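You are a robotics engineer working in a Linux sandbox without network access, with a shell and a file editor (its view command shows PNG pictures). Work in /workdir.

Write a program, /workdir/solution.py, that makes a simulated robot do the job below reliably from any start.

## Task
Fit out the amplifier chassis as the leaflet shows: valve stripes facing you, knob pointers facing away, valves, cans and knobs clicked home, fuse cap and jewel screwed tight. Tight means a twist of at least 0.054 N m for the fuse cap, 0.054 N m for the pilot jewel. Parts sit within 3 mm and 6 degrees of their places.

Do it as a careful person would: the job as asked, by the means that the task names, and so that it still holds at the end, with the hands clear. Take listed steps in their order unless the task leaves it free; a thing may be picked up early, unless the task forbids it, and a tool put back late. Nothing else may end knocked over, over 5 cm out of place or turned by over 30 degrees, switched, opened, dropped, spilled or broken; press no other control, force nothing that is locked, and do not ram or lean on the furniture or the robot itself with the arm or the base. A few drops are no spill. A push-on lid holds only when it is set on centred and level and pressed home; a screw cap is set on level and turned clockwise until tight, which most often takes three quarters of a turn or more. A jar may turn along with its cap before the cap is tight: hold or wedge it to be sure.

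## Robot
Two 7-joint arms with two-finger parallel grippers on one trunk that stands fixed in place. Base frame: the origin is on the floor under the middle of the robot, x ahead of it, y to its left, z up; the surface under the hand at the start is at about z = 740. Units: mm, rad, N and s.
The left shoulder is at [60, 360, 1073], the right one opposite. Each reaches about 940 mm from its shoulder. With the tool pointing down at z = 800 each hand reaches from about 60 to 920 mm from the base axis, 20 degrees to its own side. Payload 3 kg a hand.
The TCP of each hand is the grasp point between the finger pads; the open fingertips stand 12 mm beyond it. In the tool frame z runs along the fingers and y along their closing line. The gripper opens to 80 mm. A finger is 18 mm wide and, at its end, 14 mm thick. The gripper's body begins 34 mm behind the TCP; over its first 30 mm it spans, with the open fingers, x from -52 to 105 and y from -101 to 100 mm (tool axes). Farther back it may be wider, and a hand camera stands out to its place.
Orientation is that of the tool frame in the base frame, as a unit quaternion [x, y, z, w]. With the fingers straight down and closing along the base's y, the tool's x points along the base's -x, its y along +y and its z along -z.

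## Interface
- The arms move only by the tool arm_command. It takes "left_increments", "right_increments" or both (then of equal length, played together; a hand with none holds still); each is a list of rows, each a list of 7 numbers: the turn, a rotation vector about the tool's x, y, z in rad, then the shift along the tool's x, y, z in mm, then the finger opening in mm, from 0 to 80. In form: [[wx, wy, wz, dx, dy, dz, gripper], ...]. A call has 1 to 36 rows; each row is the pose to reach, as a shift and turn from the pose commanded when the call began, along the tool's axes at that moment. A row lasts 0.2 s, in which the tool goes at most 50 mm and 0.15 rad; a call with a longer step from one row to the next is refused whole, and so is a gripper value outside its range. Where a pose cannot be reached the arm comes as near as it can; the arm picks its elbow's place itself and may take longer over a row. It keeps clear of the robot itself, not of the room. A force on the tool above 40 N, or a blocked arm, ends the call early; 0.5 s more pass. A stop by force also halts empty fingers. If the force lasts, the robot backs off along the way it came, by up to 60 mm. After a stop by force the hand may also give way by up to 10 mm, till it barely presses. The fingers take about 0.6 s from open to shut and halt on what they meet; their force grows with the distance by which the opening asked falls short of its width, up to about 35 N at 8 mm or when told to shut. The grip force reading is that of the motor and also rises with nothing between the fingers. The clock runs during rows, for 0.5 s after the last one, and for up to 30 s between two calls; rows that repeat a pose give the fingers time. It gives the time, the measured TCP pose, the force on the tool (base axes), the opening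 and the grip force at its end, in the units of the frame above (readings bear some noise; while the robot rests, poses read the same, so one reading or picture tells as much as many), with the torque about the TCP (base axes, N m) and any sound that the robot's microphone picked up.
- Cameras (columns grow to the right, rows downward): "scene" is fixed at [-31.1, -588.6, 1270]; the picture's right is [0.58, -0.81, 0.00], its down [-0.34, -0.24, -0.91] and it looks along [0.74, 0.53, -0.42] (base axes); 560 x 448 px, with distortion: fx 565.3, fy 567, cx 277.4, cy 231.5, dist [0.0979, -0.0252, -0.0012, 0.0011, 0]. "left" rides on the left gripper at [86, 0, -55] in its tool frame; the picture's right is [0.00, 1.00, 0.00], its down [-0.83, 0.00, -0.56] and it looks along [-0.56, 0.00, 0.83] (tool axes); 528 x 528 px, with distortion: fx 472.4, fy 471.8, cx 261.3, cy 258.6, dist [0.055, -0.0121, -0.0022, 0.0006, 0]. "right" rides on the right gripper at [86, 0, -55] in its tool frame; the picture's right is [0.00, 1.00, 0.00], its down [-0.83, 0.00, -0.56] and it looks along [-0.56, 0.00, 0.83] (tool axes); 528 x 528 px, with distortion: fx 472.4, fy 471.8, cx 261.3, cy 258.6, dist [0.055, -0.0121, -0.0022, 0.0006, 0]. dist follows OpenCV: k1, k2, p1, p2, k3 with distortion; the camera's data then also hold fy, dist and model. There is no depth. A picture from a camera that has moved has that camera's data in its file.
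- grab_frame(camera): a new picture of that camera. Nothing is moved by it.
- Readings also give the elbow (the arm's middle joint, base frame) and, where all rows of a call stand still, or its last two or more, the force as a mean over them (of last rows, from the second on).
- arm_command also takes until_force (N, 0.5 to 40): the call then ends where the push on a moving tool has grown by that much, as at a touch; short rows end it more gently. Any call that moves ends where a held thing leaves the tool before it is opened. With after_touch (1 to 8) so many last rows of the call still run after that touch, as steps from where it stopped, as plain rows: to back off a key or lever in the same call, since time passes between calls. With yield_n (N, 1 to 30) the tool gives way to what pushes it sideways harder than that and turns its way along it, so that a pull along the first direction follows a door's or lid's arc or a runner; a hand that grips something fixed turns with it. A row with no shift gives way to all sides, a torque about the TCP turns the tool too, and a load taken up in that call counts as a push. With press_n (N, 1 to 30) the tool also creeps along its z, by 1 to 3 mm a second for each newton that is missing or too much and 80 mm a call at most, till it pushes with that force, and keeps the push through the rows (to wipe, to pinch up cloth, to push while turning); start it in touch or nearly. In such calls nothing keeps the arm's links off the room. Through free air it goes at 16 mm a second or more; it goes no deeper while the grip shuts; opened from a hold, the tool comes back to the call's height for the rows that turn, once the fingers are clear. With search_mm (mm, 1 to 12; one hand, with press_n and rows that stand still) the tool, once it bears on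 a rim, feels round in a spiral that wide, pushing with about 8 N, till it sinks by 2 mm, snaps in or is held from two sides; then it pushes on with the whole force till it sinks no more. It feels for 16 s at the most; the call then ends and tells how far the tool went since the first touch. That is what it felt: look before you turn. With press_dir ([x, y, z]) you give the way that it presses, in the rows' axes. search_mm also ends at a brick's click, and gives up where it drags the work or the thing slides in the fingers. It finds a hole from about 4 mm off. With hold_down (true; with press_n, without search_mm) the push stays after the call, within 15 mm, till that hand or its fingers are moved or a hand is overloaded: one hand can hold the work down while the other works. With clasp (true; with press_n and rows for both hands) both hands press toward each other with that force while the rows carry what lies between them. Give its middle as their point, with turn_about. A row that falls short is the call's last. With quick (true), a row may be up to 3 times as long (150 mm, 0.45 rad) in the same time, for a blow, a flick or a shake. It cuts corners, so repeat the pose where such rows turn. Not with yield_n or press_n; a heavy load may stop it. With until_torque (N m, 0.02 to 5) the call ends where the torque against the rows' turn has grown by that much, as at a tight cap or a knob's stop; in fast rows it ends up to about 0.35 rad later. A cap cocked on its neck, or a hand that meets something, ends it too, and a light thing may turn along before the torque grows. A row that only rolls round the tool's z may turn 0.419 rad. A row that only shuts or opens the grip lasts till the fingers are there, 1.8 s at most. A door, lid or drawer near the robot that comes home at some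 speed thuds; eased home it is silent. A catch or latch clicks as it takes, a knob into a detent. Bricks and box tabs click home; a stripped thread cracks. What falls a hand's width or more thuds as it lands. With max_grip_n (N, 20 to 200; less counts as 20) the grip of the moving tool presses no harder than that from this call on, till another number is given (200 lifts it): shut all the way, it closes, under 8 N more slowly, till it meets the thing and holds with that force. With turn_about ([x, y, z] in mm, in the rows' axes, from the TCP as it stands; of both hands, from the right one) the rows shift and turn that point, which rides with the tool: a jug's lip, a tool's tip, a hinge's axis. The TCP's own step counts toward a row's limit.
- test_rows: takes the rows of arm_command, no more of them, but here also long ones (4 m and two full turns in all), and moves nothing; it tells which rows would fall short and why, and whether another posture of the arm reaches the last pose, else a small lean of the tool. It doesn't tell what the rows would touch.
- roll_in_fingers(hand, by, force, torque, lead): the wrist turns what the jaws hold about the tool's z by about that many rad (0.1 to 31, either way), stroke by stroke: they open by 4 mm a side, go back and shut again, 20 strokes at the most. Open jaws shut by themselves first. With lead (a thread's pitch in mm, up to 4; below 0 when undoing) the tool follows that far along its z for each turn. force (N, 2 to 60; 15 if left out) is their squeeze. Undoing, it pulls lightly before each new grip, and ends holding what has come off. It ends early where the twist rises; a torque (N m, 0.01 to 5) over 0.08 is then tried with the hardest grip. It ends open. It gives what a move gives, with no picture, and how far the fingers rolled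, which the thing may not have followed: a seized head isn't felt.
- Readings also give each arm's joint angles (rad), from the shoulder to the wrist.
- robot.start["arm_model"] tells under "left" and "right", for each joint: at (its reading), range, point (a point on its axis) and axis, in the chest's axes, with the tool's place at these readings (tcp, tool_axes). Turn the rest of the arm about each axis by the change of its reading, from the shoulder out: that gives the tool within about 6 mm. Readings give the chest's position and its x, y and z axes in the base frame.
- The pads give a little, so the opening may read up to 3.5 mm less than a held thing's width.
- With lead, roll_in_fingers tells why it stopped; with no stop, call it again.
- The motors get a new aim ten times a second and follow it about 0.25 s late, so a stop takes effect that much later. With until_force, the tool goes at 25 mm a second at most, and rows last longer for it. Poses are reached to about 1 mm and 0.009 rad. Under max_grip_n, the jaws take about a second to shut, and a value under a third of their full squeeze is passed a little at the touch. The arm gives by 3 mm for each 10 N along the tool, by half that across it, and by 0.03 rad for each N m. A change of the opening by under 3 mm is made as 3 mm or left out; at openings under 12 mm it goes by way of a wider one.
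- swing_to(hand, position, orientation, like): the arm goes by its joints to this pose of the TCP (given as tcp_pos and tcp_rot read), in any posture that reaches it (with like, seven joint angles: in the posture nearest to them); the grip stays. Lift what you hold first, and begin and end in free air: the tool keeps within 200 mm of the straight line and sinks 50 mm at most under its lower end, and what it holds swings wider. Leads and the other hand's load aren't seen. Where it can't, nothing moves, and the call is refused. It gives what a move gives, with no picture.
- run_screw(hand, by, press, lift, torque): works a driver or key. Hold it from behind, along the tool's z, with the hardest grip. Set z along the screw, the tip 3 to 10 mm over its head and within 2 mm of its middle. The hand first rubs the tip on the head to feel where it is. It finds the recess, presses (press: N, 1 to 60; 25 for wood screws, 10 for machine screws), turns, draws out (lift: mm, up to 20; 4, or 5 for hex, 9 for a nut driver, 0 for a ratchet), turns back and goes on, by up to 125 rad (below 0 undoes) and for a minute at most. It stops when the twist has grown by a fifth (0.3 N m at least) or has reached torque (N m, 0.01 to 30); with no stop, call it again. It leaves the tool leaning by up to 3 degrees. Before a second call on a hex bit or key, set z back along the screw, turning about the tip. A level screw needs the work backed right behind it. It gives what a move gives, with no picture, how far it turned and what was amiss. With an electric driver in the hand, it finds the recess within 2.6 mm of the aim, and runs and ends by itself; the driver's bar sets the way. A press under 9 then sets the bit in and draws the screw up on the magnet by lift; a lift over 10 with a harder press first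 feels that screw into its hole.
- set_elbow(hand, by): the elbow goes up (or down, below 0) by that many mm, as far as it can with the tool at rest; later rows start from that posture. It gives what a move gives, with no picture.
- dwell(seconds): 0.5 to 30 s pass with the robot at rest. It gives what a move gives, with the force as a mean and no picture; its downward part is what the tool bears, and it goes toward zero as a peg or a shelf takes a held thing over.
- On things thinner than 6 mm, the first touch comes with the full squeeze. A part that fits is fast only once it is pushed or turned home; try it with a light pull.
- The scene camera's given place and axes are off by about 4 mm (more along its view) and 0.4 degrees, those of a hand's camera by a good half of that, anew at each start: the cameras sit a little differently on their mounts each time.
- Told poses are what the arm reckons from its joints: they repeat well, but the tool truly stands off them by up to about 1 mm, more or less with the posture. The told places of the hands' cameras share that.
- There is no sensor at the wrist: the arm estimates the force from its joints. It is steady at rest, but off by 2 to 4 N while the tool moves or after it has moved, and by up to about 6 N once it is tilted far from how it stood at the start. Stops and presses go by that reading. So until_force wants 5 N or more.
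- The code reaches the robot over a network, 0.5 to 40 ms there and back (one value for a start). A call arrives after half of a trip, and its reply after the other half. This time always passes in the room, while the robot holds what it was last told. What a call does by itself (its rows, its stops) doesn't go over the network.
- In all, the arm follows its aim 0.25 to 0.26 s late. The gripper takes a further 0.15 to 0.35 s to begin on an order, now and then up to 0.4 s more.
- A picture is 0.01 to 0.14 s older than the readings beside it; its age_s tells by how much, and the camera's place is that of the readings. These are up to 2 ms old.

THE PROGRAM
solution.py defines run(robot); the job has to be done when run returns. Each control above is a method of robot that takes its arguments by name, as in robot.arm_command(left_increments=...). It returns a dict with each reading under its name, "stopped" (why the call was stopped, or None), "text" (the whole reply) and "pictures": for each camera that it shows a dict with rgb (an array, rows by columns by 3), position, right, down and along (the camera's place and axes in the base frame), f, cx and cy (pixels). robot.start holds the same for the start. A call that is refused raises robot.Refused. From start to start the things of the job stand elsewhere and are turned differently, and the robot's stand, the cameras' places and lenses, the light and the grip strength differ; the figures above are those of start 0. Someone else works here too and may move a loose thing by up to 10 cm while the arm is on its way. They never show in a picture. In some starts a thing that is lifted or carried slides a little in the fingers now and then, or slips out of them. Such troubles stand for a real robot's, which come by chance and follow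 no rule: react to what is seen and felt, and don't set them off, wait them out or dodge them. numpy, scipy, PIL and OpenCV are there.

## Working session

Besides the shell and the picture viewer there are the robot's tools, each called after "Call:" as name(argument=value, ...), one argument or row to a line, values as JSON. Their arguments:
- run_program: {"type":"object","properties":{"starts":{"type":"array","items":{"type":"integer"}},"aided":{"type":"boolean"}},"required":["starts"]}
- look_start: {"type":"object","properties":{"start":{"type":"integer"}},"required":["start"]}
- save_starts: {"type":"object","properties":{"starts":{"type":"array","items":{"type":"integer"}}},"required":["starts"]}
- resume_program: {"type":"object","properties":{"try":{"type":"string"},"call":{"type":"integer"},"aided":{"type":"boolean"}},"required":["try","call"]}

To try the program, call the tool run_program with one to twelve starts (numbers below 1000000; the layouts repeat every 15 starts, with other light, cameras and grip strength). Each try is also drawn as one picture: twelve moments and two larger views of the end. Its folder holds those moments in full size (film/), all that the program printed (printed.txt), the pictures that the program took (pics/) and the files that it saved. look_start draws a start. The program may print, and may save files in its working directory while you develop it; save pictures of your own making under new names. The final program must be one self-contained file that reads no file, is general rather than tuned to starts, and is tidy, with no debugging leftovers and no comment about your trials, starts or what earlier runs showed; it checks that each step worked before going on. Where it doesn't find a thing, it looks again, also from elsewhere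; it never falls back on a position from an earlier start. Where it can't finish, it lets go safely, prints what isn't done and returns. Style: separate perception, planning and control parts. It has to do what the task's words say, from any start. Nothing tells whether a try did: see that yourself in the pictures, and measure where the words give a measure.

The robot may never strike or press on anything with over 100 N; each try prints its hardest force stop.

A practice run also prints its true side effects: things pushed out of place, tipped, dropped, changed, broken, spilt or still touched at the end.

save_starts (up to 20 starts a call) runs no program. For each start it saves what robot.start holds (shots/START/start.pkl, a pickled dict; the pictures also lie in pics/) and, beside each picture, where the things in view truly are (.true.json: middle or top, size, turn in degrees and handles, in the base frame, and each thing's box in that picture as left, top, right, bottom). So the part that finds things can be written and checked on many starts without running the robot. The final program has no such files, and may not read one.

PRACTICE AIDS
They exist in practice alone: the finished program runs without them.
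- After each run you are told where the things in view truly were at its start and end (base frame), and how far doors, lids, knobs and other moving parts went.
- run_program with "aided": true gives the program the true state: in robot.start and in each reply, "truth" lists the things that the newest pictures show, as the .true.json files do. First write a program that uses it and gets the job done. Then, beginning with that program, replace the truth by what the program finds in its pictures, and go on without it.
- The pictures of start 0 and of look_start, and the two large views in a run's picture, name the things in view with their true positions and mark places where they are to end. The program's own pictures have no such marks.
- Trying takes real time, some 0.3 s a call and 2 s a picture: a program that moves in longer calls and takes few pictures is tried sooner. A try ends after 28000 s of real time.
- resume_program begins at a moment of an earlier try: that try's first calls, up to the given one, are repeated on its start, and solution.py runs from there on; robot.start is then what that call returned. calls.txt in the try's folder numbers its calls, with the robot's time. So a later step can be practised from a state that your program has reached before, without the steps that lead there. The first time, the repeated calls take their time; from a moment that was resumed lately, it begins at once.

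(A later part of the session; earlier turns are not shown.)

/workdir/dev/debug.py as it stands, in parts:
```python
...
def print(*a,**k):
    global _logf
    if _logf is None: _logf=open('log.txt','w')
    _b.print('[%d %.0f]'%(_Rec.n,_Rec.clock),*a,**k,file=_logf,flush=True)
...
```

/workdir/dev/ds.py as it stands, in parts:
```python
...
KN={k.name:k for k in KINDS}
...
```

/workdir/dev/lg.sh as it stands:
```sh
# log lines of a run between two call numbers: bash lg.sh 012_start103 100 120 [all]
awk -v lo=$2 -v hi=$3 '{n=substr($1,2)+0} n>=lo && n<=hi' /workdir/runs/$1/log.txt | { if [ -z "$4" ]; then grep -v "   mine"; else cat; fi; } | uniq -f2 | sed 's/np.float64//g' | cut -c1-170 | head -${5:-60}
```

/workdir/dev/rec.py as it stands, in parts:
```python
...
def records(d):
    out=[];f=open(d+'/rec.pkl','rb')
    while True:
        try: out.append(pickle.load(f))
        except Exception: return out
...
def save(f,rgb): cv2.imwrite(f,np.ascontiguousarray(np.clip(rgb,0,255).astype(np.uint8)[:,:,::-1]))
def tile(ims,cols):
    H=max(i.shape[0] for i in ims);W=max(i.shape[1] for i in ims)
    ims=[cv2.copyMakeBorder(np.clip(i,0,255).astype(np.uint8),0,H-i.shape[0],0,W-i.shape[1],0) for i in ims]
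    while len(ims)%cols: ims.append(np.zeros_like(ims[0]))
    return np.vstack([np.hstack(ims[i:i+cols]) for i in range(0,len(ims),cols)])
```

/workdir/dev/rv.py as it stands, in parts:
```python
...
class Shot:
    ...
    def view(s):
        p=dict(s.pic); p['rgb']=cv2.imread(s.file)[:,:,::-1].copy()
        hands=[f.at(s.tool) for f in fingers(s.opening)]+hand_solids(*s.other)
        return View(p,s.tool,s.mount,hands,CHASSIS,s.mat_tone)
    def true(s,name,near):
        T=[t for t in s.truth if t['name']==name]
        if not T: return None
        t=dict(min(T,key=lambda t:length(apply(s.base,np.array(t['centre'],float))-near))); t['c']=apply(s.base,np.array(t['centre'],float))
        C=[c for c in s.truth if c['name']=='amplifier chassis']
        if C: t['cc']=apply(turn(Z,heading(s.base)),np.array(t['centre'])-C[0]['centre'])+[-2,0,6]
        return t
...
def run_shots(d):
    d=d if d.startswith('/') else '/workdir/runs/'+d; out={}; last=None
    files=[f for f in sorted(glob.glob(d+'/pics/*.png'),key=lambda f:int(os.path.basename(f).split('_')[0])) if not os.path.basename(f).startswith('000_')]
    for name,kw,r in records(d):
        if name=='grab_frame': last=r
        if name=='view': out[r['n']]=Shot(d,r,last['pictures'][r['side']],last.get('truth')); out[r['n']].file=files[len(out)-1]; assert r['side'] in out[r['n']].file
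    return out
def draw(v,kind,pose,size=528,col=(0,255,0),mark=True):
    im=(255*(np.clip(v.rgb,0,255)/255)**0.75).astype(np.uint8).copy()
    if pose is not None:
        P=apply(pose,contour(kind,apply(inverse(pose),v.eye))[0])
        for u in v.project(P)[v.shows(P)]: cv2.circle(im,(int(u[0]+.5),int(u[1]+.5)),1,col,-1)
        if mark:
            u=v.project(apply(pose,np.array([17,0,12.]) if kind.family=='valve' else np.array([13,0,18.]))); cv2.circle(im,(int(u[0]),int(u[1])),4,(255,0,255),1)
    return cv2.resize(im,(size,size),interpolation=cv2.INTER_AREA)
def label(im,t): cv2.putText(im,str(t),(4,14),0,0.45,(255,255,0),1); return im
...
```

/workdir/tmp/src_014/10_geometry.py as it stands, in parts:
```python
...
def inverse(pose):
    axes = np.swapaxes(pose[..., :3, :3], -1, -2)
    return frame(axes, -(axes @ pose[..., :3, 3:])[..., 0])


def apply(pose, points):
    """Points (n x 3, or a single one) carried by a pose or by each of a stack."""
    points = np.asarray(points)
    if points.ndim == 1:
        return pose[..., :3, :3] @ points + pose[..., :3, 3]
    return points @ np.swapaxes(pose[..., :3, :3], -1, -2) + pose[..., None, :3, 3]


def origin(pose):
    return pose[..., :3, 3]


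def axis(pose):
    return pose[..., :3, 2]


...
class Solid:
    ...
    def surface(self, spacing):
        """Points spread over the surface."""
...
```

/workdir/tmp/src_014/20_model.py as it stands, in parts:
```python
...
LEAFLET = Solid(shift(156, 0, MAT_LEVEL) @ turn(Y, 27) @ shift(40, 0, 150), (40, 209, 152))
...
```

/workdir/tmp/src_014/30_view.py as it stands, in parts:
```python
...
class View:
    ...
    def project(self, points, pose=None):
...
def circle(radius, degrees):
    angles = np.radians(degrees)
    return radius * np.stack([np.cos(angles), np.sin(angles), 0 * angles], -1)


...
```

View /workdir/tmp/m.png

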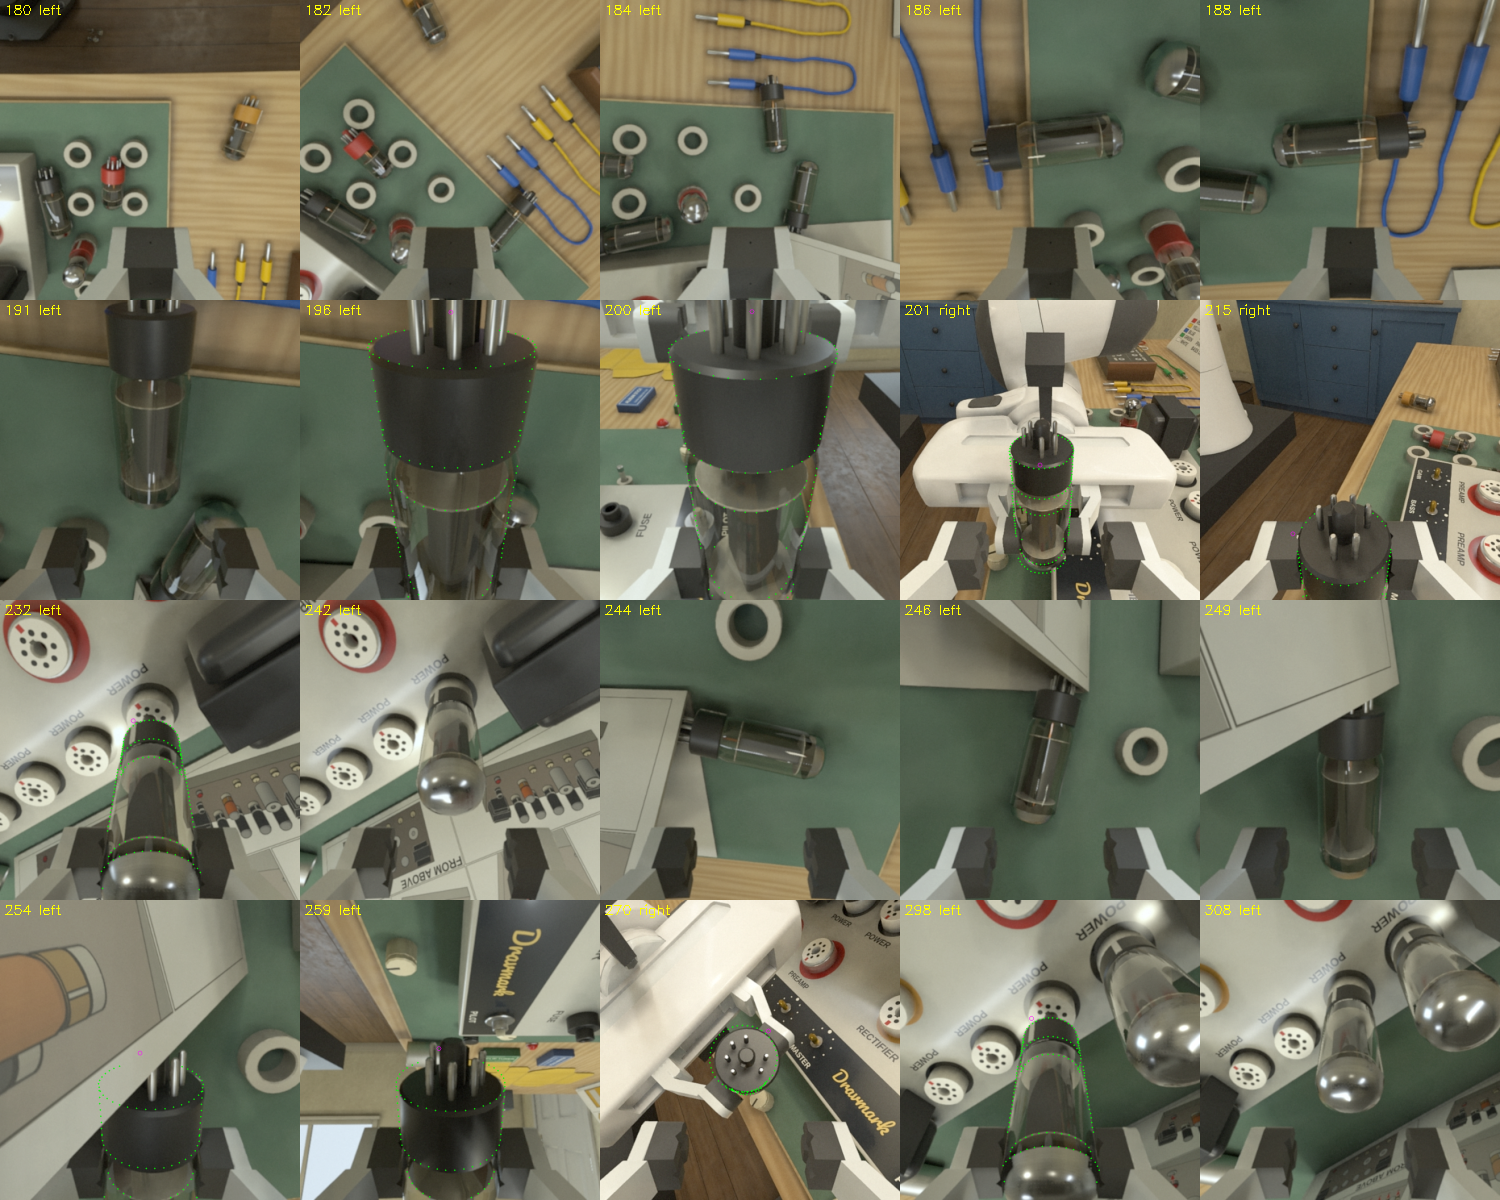

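```bash
cd /workdir/dev; rm -f ../tmp/m.png; OMP_NUM_THREADS=1 python3 - <<'E'
from rv import *
S=run_shots('014_start115')
ims=[]
for n in (184,244,246,249,254,182):
    s=S[n]; v=s.view(); im=draw(v,None,None)
    P=LEAFLET.surface(8)
    L=apply(inverse(LEAFLET.pose),P); edge=(abs(abs(L)-LEAFLET.half)<0.1).sum(1)>=2
    P=P[edge]; 
    c=apply(inverse(v.pose),P) if hasattr(v,'pose') else None
    for u,p in zip(v.project(P),P):
        if np.isfinite(u).all() and abs(u).max()<2000: cv2.circle(im,(int(u[0]),int(u[1])),2,(255,0,0),-1)
    ims.append(label(im,n))
    print(n, origin(s.tool), [ (t['name'],t['centre'],t.get('size'),t.get('yaw'),t.get('tilt')) for t in s.truth if 'leaf' in t['name']])
save('/workdir/tmp/m.png',tile(ims,3))
E
cat ../runs/014_start115/printed.txt | tail -30 | cut -c1-300
```

```text
184 [ 47.58 281.55 217.16] []
244 [170.53 268.09  66.86] []
246 [203.82 289.23  61.16] []
249 [189.82 258.88  14.96] []
254 [186.95 245.75  35.26] []
182 [-33.01 350.23 224.86] []
GAVE UP power valve at (62, -84)
```

View /workdir/tmp/m.png

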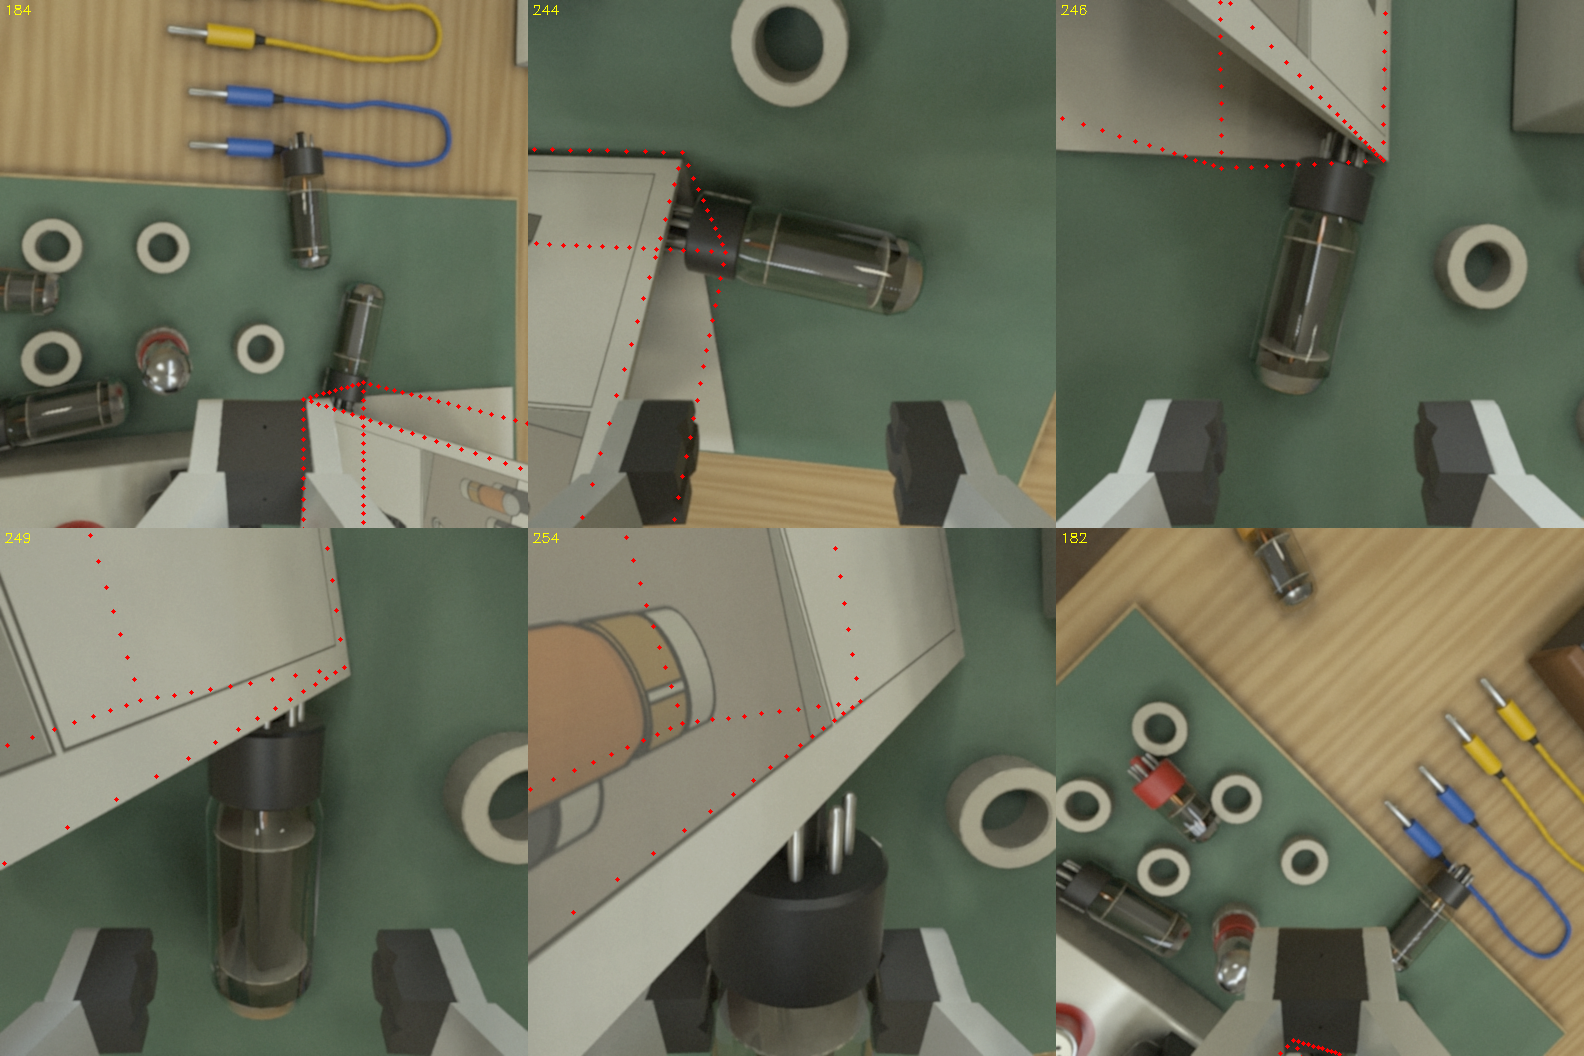

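```bash
cd /workdir/dev
cat > t_slip.py <<'E'
# where parts left the hand: t_slip.py RUNS…
from lib import *; from rec import records; import sys,glob
np.set_printoptions(precision=0,suppress=True)
for run in sys.argv[1:]:
  for d in sorted(glob.glob(f'/workdir/runs/{run}*')):
    n=0; base={}; prev=None; took={}; hist=[]
    try: R=list(records(d))
    except Exception as e: continue
    held={}
    for name,kw,r in R:
        if name=='view': base[r['side']]=r['base']; held={h[0]:h for h in r['held']}; continue
        if 'refused' in r or name=='start': continue
        n+=1
        side=kw.get('hand') or next((k.split('_')[0] for k in kw if k.endswith('increments')),None)
        if side not in base: prev=r; continue
        P=apply(base[side],np.array(r[side+'_tcp_pos'],float)); P0=apply(base[side],np.array(prev[side+'_tcp_pos'],float))
        rows=kw.get(side+'_increments')
        if rows and kw.get('max_grip_n')==200: took[side]=(r['clock'],P,n)
        st=r.get('stopped') or ''
        if 'left the' in st or 'held thing' in st or (rows and rows[-1][6]==0 and prev[side+'_opening']>4 and r[side+'_opening']<2.5 and len(rows)>1):
            t=took.get(side)
            print(d[-12:],n,side,'at',P,'from',P0,'taken at',t[1],'%.1f s / %d calls before'%(r['clock']-t[0],n-t[2]),'op %.0f->%.0f'%(prev[side+'_opening'],r[side+'_opening']),'rows',len(rows),st[:70],[l[:30] for l in r['text'].split('\n') if 'heard' in l])
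        prev=r
E
OMP_NUM_THREADS=1 python3 t_slip.py 011 012 013 014
```

```text
Traceback (most recent call last):
  File "/workdir/dev/t_slip.py", line 16, in <module>
    P=apply(base[side],np.array(r[side+'_tcp_pos'],float)); P0=apply(base[side],np.array(prev[side+'_tcp_pos'],float))
                                                                                         ~~~~^^^^^^^^^^^^^^^^^
KeyError: 'right_tcp_pos'
```

```bash
cd /workdir/dev; sed -i "s/        if side not in base: prev=r; continue/        if 'left_tcp_pos' not in r or 'right_tcp_pos' not in r: r={**(prev or {}),**r}\n        if side not in base: prev=r; continue/" t_slip.py; sed -i "s/if 'refused' in r or name=='start': continue/if name=='start': prev=r; continue\n        if 'refused' in r: continue/" t_slip.py; OMP_NUM_THREADS=1 python3 t_slip.py 011 012 013 014 2>&1 | cut -c1-260
```

```text
s/011_start9 853 left at [162. 320.  21.] from [163. 321. -35.] taken at [163. 321. -35.] 1.5 s / 1 calls before op 31->0 rows 6 stopped in row 6 (left hand): the held thing left the tool; the comman []
012_start101 575 left at [ 66. 286.  42.] from [ 67. 287. -28.] taken at [ 67. 287. -28.] 2.1 s / 1 calls before op 30->0 rows 6 stopped in row 6 (left hand): the held thing left the tool; the comman []
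014_start114 177 right at [-165.   41.   36.] from [-165.   42.  -33.] taken at [-165.   42.  -33.] 2.0 s / 1 calls before op 31->17 rows 7 stopped in row 7 (right hand): the held thing left the tool; the comma []
014_start114 1160 left at [ -97. -317.   31.] from [ -99. -319.   33.] taken at [ -98. -319.  -38.] 7.8 s / 3 calls before op 22->0 rows 5 stopped in row 1 (left hand): the held thing left the tool; the comman []
014_start115 66 right at [-179.  155.   43.] from [-194.  209.   34.] taken at [-195.  208.  -36.] 5.7 s / 5 calls before op 31->0 rows 36 stopped in row 7 (right hand): the held thing left the tool; the comma []
014_start115 99 left at [153. 322.  39.] from [153. 323. -31.] taken at [153. 323. -31.] 1.9 s / 1 calls before op 32->20 rows 7 stopped in row 7 (left hand): the held thing left the tool; the comman []
014_start115 101 left at [  12. -334.    5.] from [153. 322.  39.] taken at [153. 323. -31.] 37.8 s / 3 calls before op 20->0 rows 27  []
014_start115 138 left at [154. 324.  34.] from [154. 324. -35.] taken at [154. 324. -35.] 1.8 s / 1 calls before op 32->0 rows 6 stopped in row 6 (left hand): the held thing left the tool; the comman []
014_start120 542 right at [  99. -305.   10.] from [  67. -396.   30.] taken at [  67. -396.  -40.] 3.7 s / 3 calls before op 16->0 rows 4 stopped in row 4 (right hand): the held thing left the tool; the comma []
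014_start120 577 right at [  45. -283.   82.] from [  90. -331.   32.] taken at [  90. -332.  -38.] 3.3 s / 3 calls before op 20->0 rows 12 stopped in row 4 (right hand): the held thing left the tool; the comma ['heard: thud']
014_start120 930 left at [102. 344.  24.] from [101. 345. -36.] taken at [101. 345. -36.] 1.4 s / 1 calls before op 22->0 rows 6 stopped in row 6 (left hand): the held thing left the tool; the comman []
014_start121 680 left at [-191. -261.   19.] from [-190. -261.  -31.] taken at [-190. -261.  -31.] 1.5 s / 1 calls before op 40->17 rows 7 stopped in row 6 (left hand): the held thing left the tool; the comman []
```

```bash
cd /workdir/dev; bash lg.sh 014_start119 325 375 all 80; cat calls.py | head -30; OMP_NUM_THREADS=1 python3 calls.py 014_start119 345-357 | cut -c1-250
```

```text
[325 647] take left preamp valve opening 30.6
[327 649] grip left 1 agree 0.58 moved [ 2.6 -0.1 -1.5] 2.9 deg s16 p-102 r-87
[327 649]    mine preamp [116.8 344.3  34.9] ax [-0.13, -0.99, 0.03] mk -8 | err [-0.5 -1.8  2.2] true yaw -15.0 tilt 92 my tilt 88
[327 649] visits ['s63 p0 r-38', 's63 p0 r45', 's63 p0 r135']
[332 659] grip left 2 agree 0.47 moved [ 0. -0. -0.] 0.3 deg s16 p-102 r-87
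[332 659]    mine preamp [-108.9   12.3  109.8] ax [0.01, -0.44, 0.9] mk -2 | err [-0.9  0.7  3. ] true yaw 77.0 tilt 29 my tilt 26
[337 665] take right preamp valve opening 27.4
[342 673] grip right 1 agree 0.39 moved [-1.2 -0.2  4.6] 3.1 deg s68 p-3 r-38
[342 673]    mine preamp [-109.8   14.6  105.9] ax [0.04, -0.47, 0.88] mk -3 | err [-1.8  1.  -0.8] true yaw 77.0 tilt 29 my tilt 28
[344 679] grip right 1 agree 0.48 moved [ 0.6 -0.2  1.5] 2.3 deg s69 p-1 r-36
[344 679]    mine preamp [-10.9 140.4  63.3] ax [0.03, -0.02, 1.0] mk 175 | err [ 2.3 -0.6 -3.4] true yaw -99.0 tilt 2 my tilt 2
[349 685] touch at 7.5 nudge (0, 0) [2.  1.4 1.7]
[350 687]    pressing [-0.1 -2.9 26.6] [-0.46, 0.32, 0.26]
[351 688] pressed 0 to 6.6 [] [ 2.8 -0.4  9.5]
[352 692]    pressing [-0.4 -0.3 17.1] [-0.43, 0.07, 0.3]
[355 696] preamp valve at (-10, 140): the preamp valve left the right hand
[359 703] elbow right rise 14 off [0.06, 0.0, -0.05, -0.0, -0.02, 0.01, 0.02] moved [0.2, 0.0]
[366 710] elbow right rise 10 off [0.09, 0.0, -0.07, 0.0, -0.04, 0.0, 0.04] moved [1.19, 0.28]
[368 716] elbow left rise 33 off [-0.1, 0.0, 0.1, -0.0, 0.02, 0.01, -0.02] moved [0.6, 0.23]
from rec import *
import sys
from scipy.spatial.transform import Rotation
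R=[r for r in records('/workdir/runs/'+sys.argv[1]) if 'refused' not in r[2]]
for a in sys.argv[2:]:
  lo,hi=map(int,a.split('-'))
  for n in range(lo,hi+1):
    name,kw,r=R[n]
    if name!='arm_command': print(n,name); continue
    side='left' if 'left_increments' in kw else 'right'; rows=kw[side+'_increments']
    print(n,'%.1f'%r['clock'],side[0],len(rows),np.round(rows[-1],2).tolist(),{k:v for k,v in kw.items() if 'incr' not in k and k!='press_dir'},'->',r[side+'_tcp_pos'],'F',r[side+'_force'],'T',r[side+'_wrist_torque'],'op',r[side+'_opening'],(r['stopped'] or '')[:25],[l for l in r['text'].split('\n') if l.startswith(('heard','the '))] or '')
  print()
345 679.9 r 2 [-0.0, -0.04, -0.09, -0.08, 0.0, 6.3, 0.0] {} -> [490.0, 114.7, 895.8] F [0.9, 2.8, 0.6] T [-0.35, -0.02, -0.06] op 27.0  
346 680.7 r 1 [0.0, 0.0, -0.0, 0.29, -0.21, 0.4, 0.0] {} -> [489.9, 114.9, 896.0] F [0.9, 2.9, 0.5] T [-0.35, -0.02, -0.07] op 27.0  
347 681.4 r 1 [0.0, 0.0, -0.0, 0.1, -0.33, 0.6, 0.0] {} -> [489.6, 114.6, 894.5] F [0.8, 2.2, 0.1] T [-0.31, -0.11, -0.07] op 27.0  
348 683.4 r 7 [0.0, 0.0, -0.0, -0.18, -0.17, 18.6, 0.0] {'until_force': 7} -> [491.2, 114.9, 885.2] F [1.4, 3.3, 1.2] T [-0.24, -0.09, 0.12] op 27.0 stopped in row 7 (right h 
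349 684.6 r 4 [0.01, 0.0, -0.0, 1.14, -1.18, 9.29, 0.0] {'until_force': 7} -> [491.0, 114.9, 884.9] F [2.0, 1.4, 1.7] T [-0.07, 0.02, 0.14] op 27.0 stopped in row 3 (right h 
350 686.7 r 8 [0.0, 0.0, 0.0, 0.0, 0.0, 0.0, 0.0] {'press_n': 26} -> [491.1, 115.6, 883.9] F [-0.1, -2.9, 26.6] T [-0.46, 0.32, 0.26] op 27.0  
351 688.1 r 4 [0.0, 0.0, 0.0, 0.09, 0.11, -9.1, 0.0] {'until_force': 5} -> [490.8, 115.6, 884.0] F [2.8, -0.4, 9.5] T [-0.23, 0.1, 0.31] op 27.0  
352 692.0 r 17 [0.0, 0.0, 0.0, 0.0, 0.0, 0.0, 0.0] {'press_n': 14} -> [491.1, 115.5, 883.8] F [-0.4, -0.3, 17.1] T [-0.43, 0.07, 0.3] op 27.0  
353 692.9 r 2 [0.0, 0.0, 0.0, 0.06, 0.06, -4.9, 0.0] {'until_force': 5} -> [490.7, 115.2, 883.8] F [4.5, 3.9, 5.9] T [-0.23, -0.15, 0.26] op 27.0  
354 695.2 r 1 [0.0, 0.0, 0.0, 0.0, 0.0, 0.0, 35.64] {} -> [490.6, 115.1, 884.8] F [0.4, 2.3, -0.6] T [-0.27, 0.07, 0.05] op 36.0  
355 696.3 r 1 [0.0, 0.0, 0.0, 0.0, 0.0, 0.0, 0.0] {} -> [490.6, 115.1, 884.9] F [0.3, 2.3, -0.6] T [-0.28, 0.06, 0.05] op 0.0  
356 699.2 r 11 [0.44, 0.24, -1.23, 61.21, -266.36, -147.58, 0.0] {} -> [302.4, -86.0, 1026.2] F [-0.2, 3.2, -1.0] T [-0.38, -0.12, 0.05] op 0.0  
357 grab_frame
```

```bash
cd /workdir/dev; rm -f ../tmp/m.png; OMP_NUM_THREADS=1 python3 - <<'E'
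from rv import *
S=run_shots('014_start119')
ns=[n for n in S if 325<n<385]; print(ns)
ims=[]
for n in [331,332,342,344]+[n for n in ns if n>356][-4:]:
    s=S[n]; v=s.view(); k=p=None
    if s.held: k=KN[s.held[0][1]]; p=s.held[0][3]@s.held[0][2]
    ims.append(label(draw(v,k,p,400),f'{n} {s.side}'))
    t=s.true('preamp valve',np.array([-10,140,50.]))
    if t: print(n,t['c'].round(1),t.get('cc'),t['yaw'],t['tilt'], None if p is None else (apply(p,k.middle).round(1),axis(p).round(3)))
save('/workdir/tmp/m.png',tile(ims,4))
E
grep -h "touch at" ../runs/014_*/log.txt | awk '{print $5}' | sort -n | uniq -c | awk '{printf "%s:%s ",$2,$1}'; echo; grep -h "pressed" ../runs/014_*/log.txt | grep -v "pressed 0.*heard" | cut -c1-120
```

```text
[327, 331, 332, 342, 344, 357, 360, 362, 364, 369, 371, 373, 375, 377, 379, 382]
331 [ 41.5 254.9 -12.2] [ 41.43 255.1  -12.  ] -78.0 0 (array([-108.9,   12.2,  109.8]), array([ 0.01, -0.43,  0.9 ]))
332 [ 43.4 254.7 -12.3] [ 43.56 254.73 -12.  ] -78.0 0 (array([-108.9,   12.2,  109.8]), array([ 0.01, -0.43,  0.9 ]))
342 [ 43.4 254.7 -12.3] [ 43.56 254.73 -12.  ] -78.0 0 (array([-109. ,   11.8,  109.6]), array([ 0.01, -0.44,  0.9 ]))
344 [-13.3 141.1  66.7] [-13.14 141.07  67.  ] -99.0 2 (array([-10.3, 140.2,  64.8]), array([-0.,  0.,  1.]))
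375 [ -4.4 210.8 -37.2] [ -4.47 210.99 -37.  ] 92.0 94 None
377 [ -4.4 210.8 -37.2] [ -4.47 210.99 -37.  ] 92.0 94 None
379 [ -4.4 210.8 -37.2] [ -4.47 210.99 -37.  ] 92.0 94 None
382 [ -4.4 210.8 -37.2] [ -4.47 210.99 -37.  ] 92.0 94 None
-0.8:1 -0.2:1 -0.1:1 0.4:1 0.5:1 0.7:1 0.8:3 1.0:4 1.1:4 1.2:1 1.3:5 1.4:2 1.5:3 1.6:4 1.8:3 1.9:7 2.0:2 2.1:1 2.2:1 2.3:2 2.4:5 2.6:1 2.7:2 2.8:2 3.1:2 3.3:3 3.4:2 3.5:2 5.5:2 5.6:1 5.8:4 5.9:2 6.0:2 6.1:3 6.2:3 6.3:2 6.4:3 6.5:5 6.6:1 6.7:3 6.9:1 7.0:1 7.2:1 7.3:1 7.4:1 7.5:2 7.6:1 8.1:1 9.1:2 9.4:2 9.5:4 9.6:1 9.8:1 10.0:2 10.2:1 10.3:2 10.4:3 10.5:2 10.6:3 10.7:1 10.8:2 10.9:1 11.0:2 11.4:1 11.6:2 16.8:1 17.1:1 17.2:2 17.3:1 17.4:1 17.5:2 17.7:2 17.8:1 18.0:2 18.1:2 18.4:1 34.3:1 
[361 834] pressed 0 to 5.2 [] [ 2.8 -0.7  8.8]
[367 844] pressed 2.5 to 0.7 ['heard: snap'] [-1.2  0.1  9.8]
[146 292] pressed 0 to 5.3 [] [ 0.4 -0.8  9.3]
[152 303] pressed 2.5 to -0.3 ['heard: snap'] [-0.6 -0.4 11.2]
[351 688] pressed 0 to 6.6 [] [ 2.8 -0.4  9.5]
[396 769] pressed 0 to 4.5 [] [ 1.7 -0.7  5.2]
[402 780] pressed 2.5 to -0.1 ['heard: snap'] [-1.7 -1.4  7. ]
[247 475] pressed 0 to 4.6 [] [ 0.3  0.4 12.2]
[253 486] pressed 2.5 to 0.3 ['heard: snap'] [ 0.6  1.5 14.1]
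[340 633] pressed 0 to 5.5 [] [ 1.2 -0.9  9.3]
[346 644] pressed 2.5 to 0.9 ['heard: snap'] [-3.   1.2 10.3]
[454 873] pressed 0 to 11.4 [] [-0.2 -0.1  8.1]
[460 885] pressed 2.5 to -1.2 ['heard: snap'] [-0.1  0.6  8.4]
```

View /workdir/tmp/m.png

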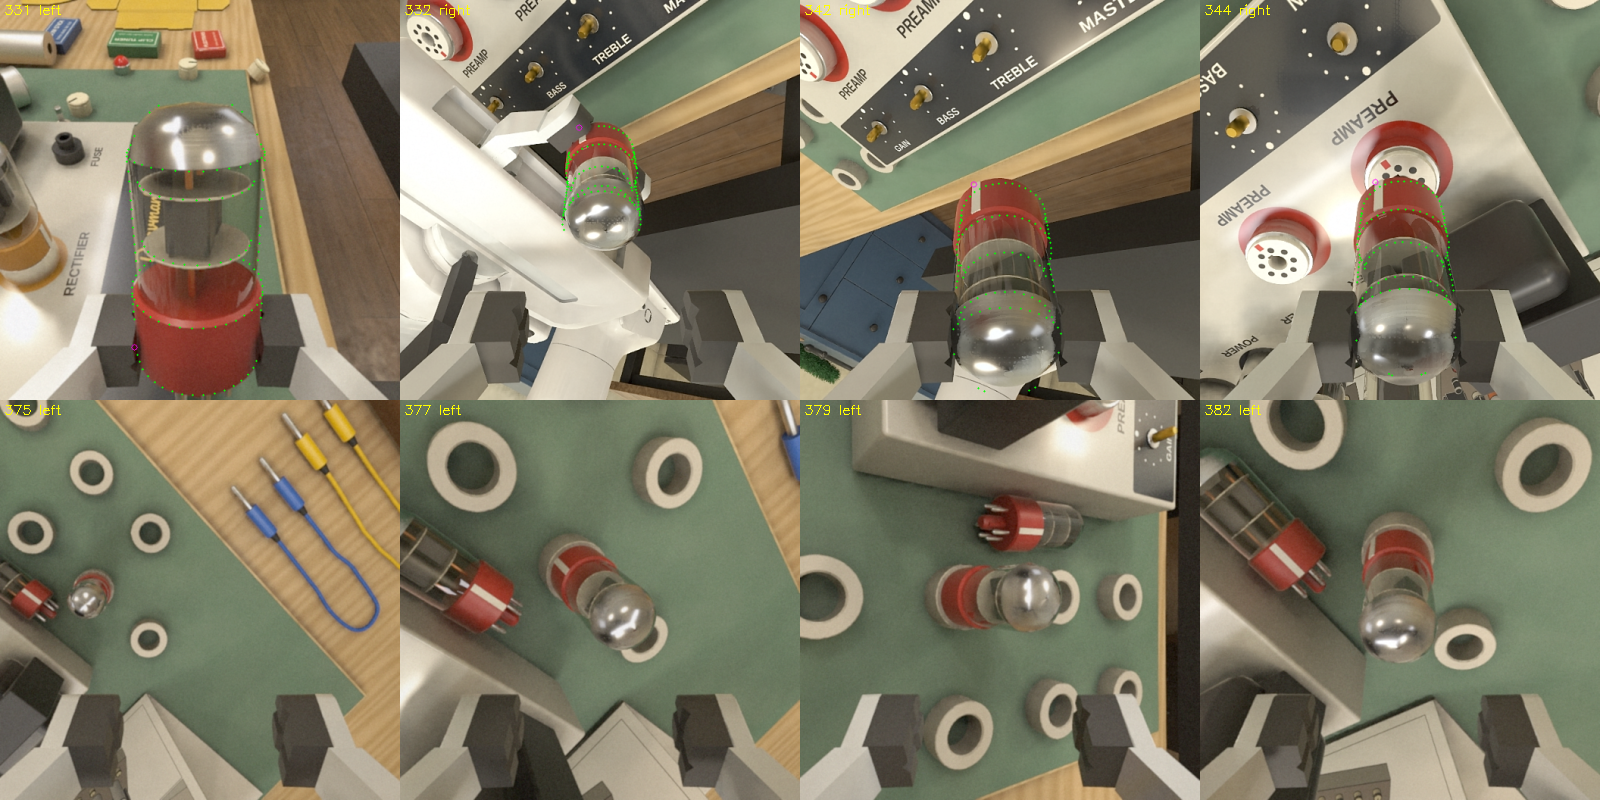

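```bash
cd /workdir/dev; cat src/32_fit.py
```

```text
# =============================================================================
# Perception: fitting the shape of a part to pictures
# =============================================================================

def contour(kind, eye):
    """Edges of a part as seen from a point in its frame: points, tangents, weights and styles."""
    bearing, distance = np.degrees(np.arctan2(eye[1], eye[0])), np.hypot(eye[0], eye[1]) + 1e-6
    pieces = []
    for r0, s0, r1, s1, weight in kind.sides:
        count = max(int(np.hypot(r1 - r0, s1 - s0) / 2.2), 2)
        along = (np.arange(count) + 0.7) / (count + 0.4)
        radii, heights = r0 + along * (r1 - r0), s0 + along * (s1 - s0)
        cosine = (radii + (r0 - r1) / (s1 - s0) * (heights - eye[2])) / distance
        for side in (-1, 1):
            outward = circle(1, bearing + side * np.degrees(np.arccos(np.clip(cosine, -1, 1))))
            pieces.append((outward * radii[:, None] + Z * heights[:, None], unit(outward * (r1 - r0) + Z * (s1 - s0)),
                           weight * (abs(cosine) < 1), np.full(count, STEP)))
    for radius, height, weight, style in kind.rims:
        angles = np.linspace(-180, 180, max(int(radius * 2.6), 16), endpoint=False)
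        near = abs(angles) < 80 if style else np.ones(len(angles))
        pieces.append((circle(radius, bearing + angles) + Z * height, circle(1, bearing + angles + 90),
                       weight * near, np.full(len(angles), style)))
    points, tangents, weights, styles = (np.concatenate(column) for column in zip(*pieces))
    weights = weights * length(np.cross(tangents, unit(points - eye)))
    keep = weights > 0.1
    for solid in kind.opaque:
        keep &= ~solid.blocks(eye, points)
    return points[keep], tangents[keep], weights[keep], styles[keep]


class EdgeMatch:
    """For each edge point of a part, the contrast in one view along a line across it."""

    def __init__(self, kind, pose, view, span, grain, others):
        points, tangents, weights, styles = contour(kind, apply(inverse(pose), view.eye))
        shown = view.shows(apply(pose, points), others)
        self.view, self.points, self.expected = view, points[shown], weights[shown]
        self.scale = view.focal[0] / length(apply(pose, kind.middle) - view.eye)
        world = apply(pose, self.points)
        self.pixels = view.project(world)
        along = unit(view.project(world + tangents[shown] @ pose[:3, :3].T * 0.3) - self.pixels)
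        self.normals = along[:, ::-1] * [1, -1]
        width, reach = float(np.clip(grain * self.scale, 0.7, 3.0)), max(span * self.scale, 1.6)
        self.offsets = np.linspace(-reach, reach, 2 * int(np.clip(2 * reach / width, 6, 24)) + 1)
        self.contrast = self.measure(along, styles[shown], width)
        self.strength = self.contrast / (self.contrast + 0.12)
        self.found, self.weights = self.nearest_edges()

    def measure(self, along, styles, width):
        image = self.view.smooth(width * 0.8)
        centres = self.pixels[:, None] + self.offsets[:, None] * self.normals[:, None]

        def colours(across):
            spots = centres + across * self.normals[:, None]
            return (lookup(image, spots + along[:, None] * 0.6 * self.scale)
                    + lookup(image, spots - along[:, None] * 0.6 * self.scale)) / 2

        before, after = colours(-width), colours(width)
        level = (before + after).mean(-1) / 2 + 25
        hues = [np.diff(np.log(side + 12), axis=-1) * [1.7, 1.0] for side in (before, after)]
        contrast = np.hypot((after - before).mean(-1) / level, length(hues[1] - hues[0]))
        if styles.any():
            flank = max(1.6, 1.1 * self.scale)
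            middle, sign = colours(0).mean(-1), styles[:, None]
            rise = [sign * (middle - colours(side * flank).mean(-1)) for side in (-1, 1)]
            line = np.maximum(0.7 * np.minimum(*rise) + 0.3 * np.maximum(*rise), 0) * 1.6 / level
            contrast = np.where(sign != 0, line, contrast)
        return contrast

    def nearest_edges(self):
        """For each point the offset (pixels) of the likeliest edge, and how much it counts."""
        contrast, offsets = self.contrast, self.offsets
        peak = (contrast[:, 1:-1] >= contrast[:, :-2]) & (contrast[:, 1:-1] > contrast[:, 2:])
        merit = peak * self.strength[:, 1:-1] * np.exp(-1.2 * (offsets[1:-1] / offsets[-1]) ** 2)
        rows, best = np.arange(len(merit)), merit.argmax(1) + 1
        a, b, c = (contrast[rows, best + i] for i in (-1, 0, 1))
        fine = np.clip((a - c) / (2 * np.minimum(a - 2 * b + c, -1e-9)), -1, 1)
        weights = self.expected * self.strength[rows, best] * (merit.max(1, initial=0) > 0)
        return offsets[best] + fine * (offsets[1] - offsets[0]), weights

    def moved(self, poses):
        """How far (pixels) the edge points lie along their lines, for a pose or a stack."""
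        return np.sum((self.view.project(apply(poses, self.points)) - self.pixels) * self.normals, -1)

    def misfit(self, poses):
        """Distances (mm) of the edge points from their edges."""
        return (self.moved(poses) - self.found) / self.scale

    def votes(self, shifts):
        """How much edge the points meet when they move along their lines by rows of pixels."""
        ridges = self.strength - 0.6 * ndimage.uniform_filter1d(self.strength, 9, axis=1)
        columns = np.clip(np.round((shifts - self.offsets[0]) / (self.offsets[1] - self.offsets[0])), 0, len(self.offsets) - 1)
        return ridges[np.arange(len(ridges)), columns.astype(int)] @ self.expected


def match_edges(kind, pose, views, span, grain, others):
    matches = [EdgeMatch(kind, pose, view, span, grain, others) for view in views]
    return [match for match in matches if len(match.points) > 5]


def search_edges(kind, pose, views, about, ranges, others=()):
    """The pose, among those on a grid of shifts and turns in a frame, that meets the most edges."""
    steps = np.stack(grid(*ranges), -1)
    used = np.flatnonzero(np.ptp(steps, axis=0) > 0)
    probes = about @ nudge(np.eye(6)[used] * 0.1) @ inverse(about) @ pose
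    matches = match_edges(kind, pose, views, 1.4 * abs(steps[:, :3]).max(), 0.9, others)
    if not matches:
        return pose
    votes = sum(match.votes(steps[:, used] @ match.moved(probes) / 0.1) for match in matches)
    votes = votes * (1 - 0.04 * np.sum((steps[:, used] / abs(steps[:, used]).max(0)) ** 2, 1))
    return about @ nudge(steps[votes.argmax()]) @ inverse(about) @ pose


def near_to(pose, kind, spread, tilt):
    """A prior: the part's middle lies within spread (mm, for x, y, z) and its axis within tilt of a pose."""
    def misfit(poses):
        moved = (apply(poses, kind.middle) - apply(pose, kind.middle)) / spread
        return np.concatenate([moved, (axis(poses) - axis(pose)) / np.radians(tilt)], -1)
    return misfit


def fit_edges(kind, pose, views, prior, spans=(2.5, 1.4, 0.8), others=()):
    """The pose that lays a part's edges on those of the views, and how well they agree (0 to 1)."""
    centre = shift(*kind.middle)
    probes = centre @ nudge(np.r_[np.zeros((1, 6)), np.eye(6)[:5] * 0.05]) @ inverse(centre)
    for span in spans:
        matches = match_edges(kind, pose, views, span, span / 5, others)
        if not matches:
            return pose, 0.0
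        tolerance = np.concatenate([np.full(len(m.points), max(span / 3.5, 0.5 / m.scale)) for m in matches])
        weights = np.concatenate([m.weights for m in matches])
        for _ in range(4):
            errors = np.concatenate([m.misfit(pose @ probes) for m in matches], 1) / tolerance
            trust = weights / (1 + errors[0] ** 2) ** 2
            errors = np.c_[errors * np.sqrt(trust / 3), prior(pose @ probes)]
            slopes = (errors[1:] - errors[0]).T / 0.05
            step = np.linalg.solve(slopes.T @ slopes + 1e-3 * np.eye(5), -slopes.T @ errors[0])
            pose = pose @ centre @ nudge([*step, 0]) @ inverse(centre)
    agreement = sum(m.weights @ np.exp(-(m.misfit(pose) / max(0.6, 0.9 / m.scale)) ** 2) for m in matches)
    return pose, agreement / sum(m.expected.sum() for m in matches)


def held_at(grip):
    """The point of a part's axis that lies between the pads, in the part's frame."""
    return apply(inverse(grip), Z * PAD_MIDDLE) * Z


def squared(grip):
    """The nearest grip in which the part lies square to the pads and midway between them."""
    station = held_at(grip)
    return frame_along(axis(grip) * [1, 0, 1], grip[:3, 0], apply(grip, station) * [1, 0, 1]) @ shift(*-station)


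def between_pads(kind, tool, grip):
    """A prior: the part lies near a grip and between the pads, square to them unless the grip is clearly skewed."""
    loose, station, skewed = near_to(tool @ grip, kind, 4.0, 8.0), held_at(grip), abs(axis(grip)[1]) > 0.04
    skew, aside, askew = (axis(grip)[1], 1.5, 3.8) if skewed else (0.0, 0.3, 0.8)

    def misfit(poses):
        local = inverse(tool) @ poses
        return np.c_[loose(poses), apply(local, station)[:, 1] / aside, (axis(local)[:, 1] - skew) / np.radians(askew)]
    return misfit


def fit_near_grip(kind, tool, grip, views):
    """The grip in which views show a held part, within some mm of a guess, and the agreement.

    A single view tells the distance of a short piece poorly: that is kept as guessed, unless the part has clearly moved."""
    shifts, swings = np.linspace(-6, 6, 13), np.linspace(-9, 9, 11)
    pose = search_edges(kind, tool @ grip, views, tool @ shift(z=PAD_MIDDLE), (shifts, [0], shifts, [0], swings, [0]))
    held = between_pads(kind, tool, inverse(tool) @ pose)
    pose, agreement = fit_edges(kind, pose, views, held, (2.0, 1.2, 0.7))
    view, *further = views
    edges = contour(kind, apply(inverse(pose), view.eye))[0]
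    edges = edges[view.shows(apply(pose, edges))]
    if further or len(edges) < 6:
        return inverse(tool) @ pose, agreement * bool(further)
    sight, station = unit(apply(pose, edges.mean(0)) - view.eye), held_at(grip)
    moved = apply(pose, station) - apply(tool @ grip, station)
    seen_within, expected_within = 0.5 if np.ptp(edges[:, 2]) > 50 else 2.0, 0.8 + length(np.cross(moved, sight))
    pose = shift(*-sight * (moved @ sight) / (1 + (expected_within / seen_within) ** 2)) @ pose
    depth = apply(pose, station) @ sight

    def prior(poses):
        return np.c_[held(poses), (apply(poses, station) @ sight - depth) / 0.1]

    return inverse(tool) @ fit_edges(kind, pose, views, prior, (1.0, 0.6))[0], agreement


def fit_in_hand(kind, tool, grip, views):
    """The grip in which views show a held part, and the agreement.

    If the expected grip agrees poorly, those into which the part may have slid are tried: more of them with two views."""
    expected = fit_near_grip(kind, tool, grip, views)
    poor, widest, skews = (0.45, 45, (-14, -7, 0, 7, 14)) if len(views) > 1 else (0.26, 30, [0])
    if expected[1] > poor:
        return expected
    swing, slide, skew = grid(np.arange(-widest, widest + 1, 15), (-14, 0, 14), skews)
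    about, square = shift(z=PAD_MIDDLE), squared(grip)
    guesses = about @ turn(Y, swing) @ turn(np.cross(Y, axis(square)), skew) @ inverse(about) @ square @ shift(z=slide)
    slid = max((fit_near_grip(kind, tool, guess, views) for guess in guesses), key=lambda fit: fit[1])
    return slid if slid[1] > expected[1] + 0.1 / len(views) ** 1.5 else expected


def track(kind, pose, view, others=()):
    """The pose of a part in a new view, a few mm at most from the expected one, and the agreement."""
    shifts = np.linspace(-3, 3, 13)
    about = frame(view.pose[:3, :3], apply(pose, kind.middle))
    pose = search_edges(kind, pose, [view], about, (shifts, shifts, [0], [0], [0], [0]), others)
    return fit_edges(kind, pose, [view], near_to(pose, kind, 1.0, 1.5), (1.6, 1.0, 0.6), others)
```

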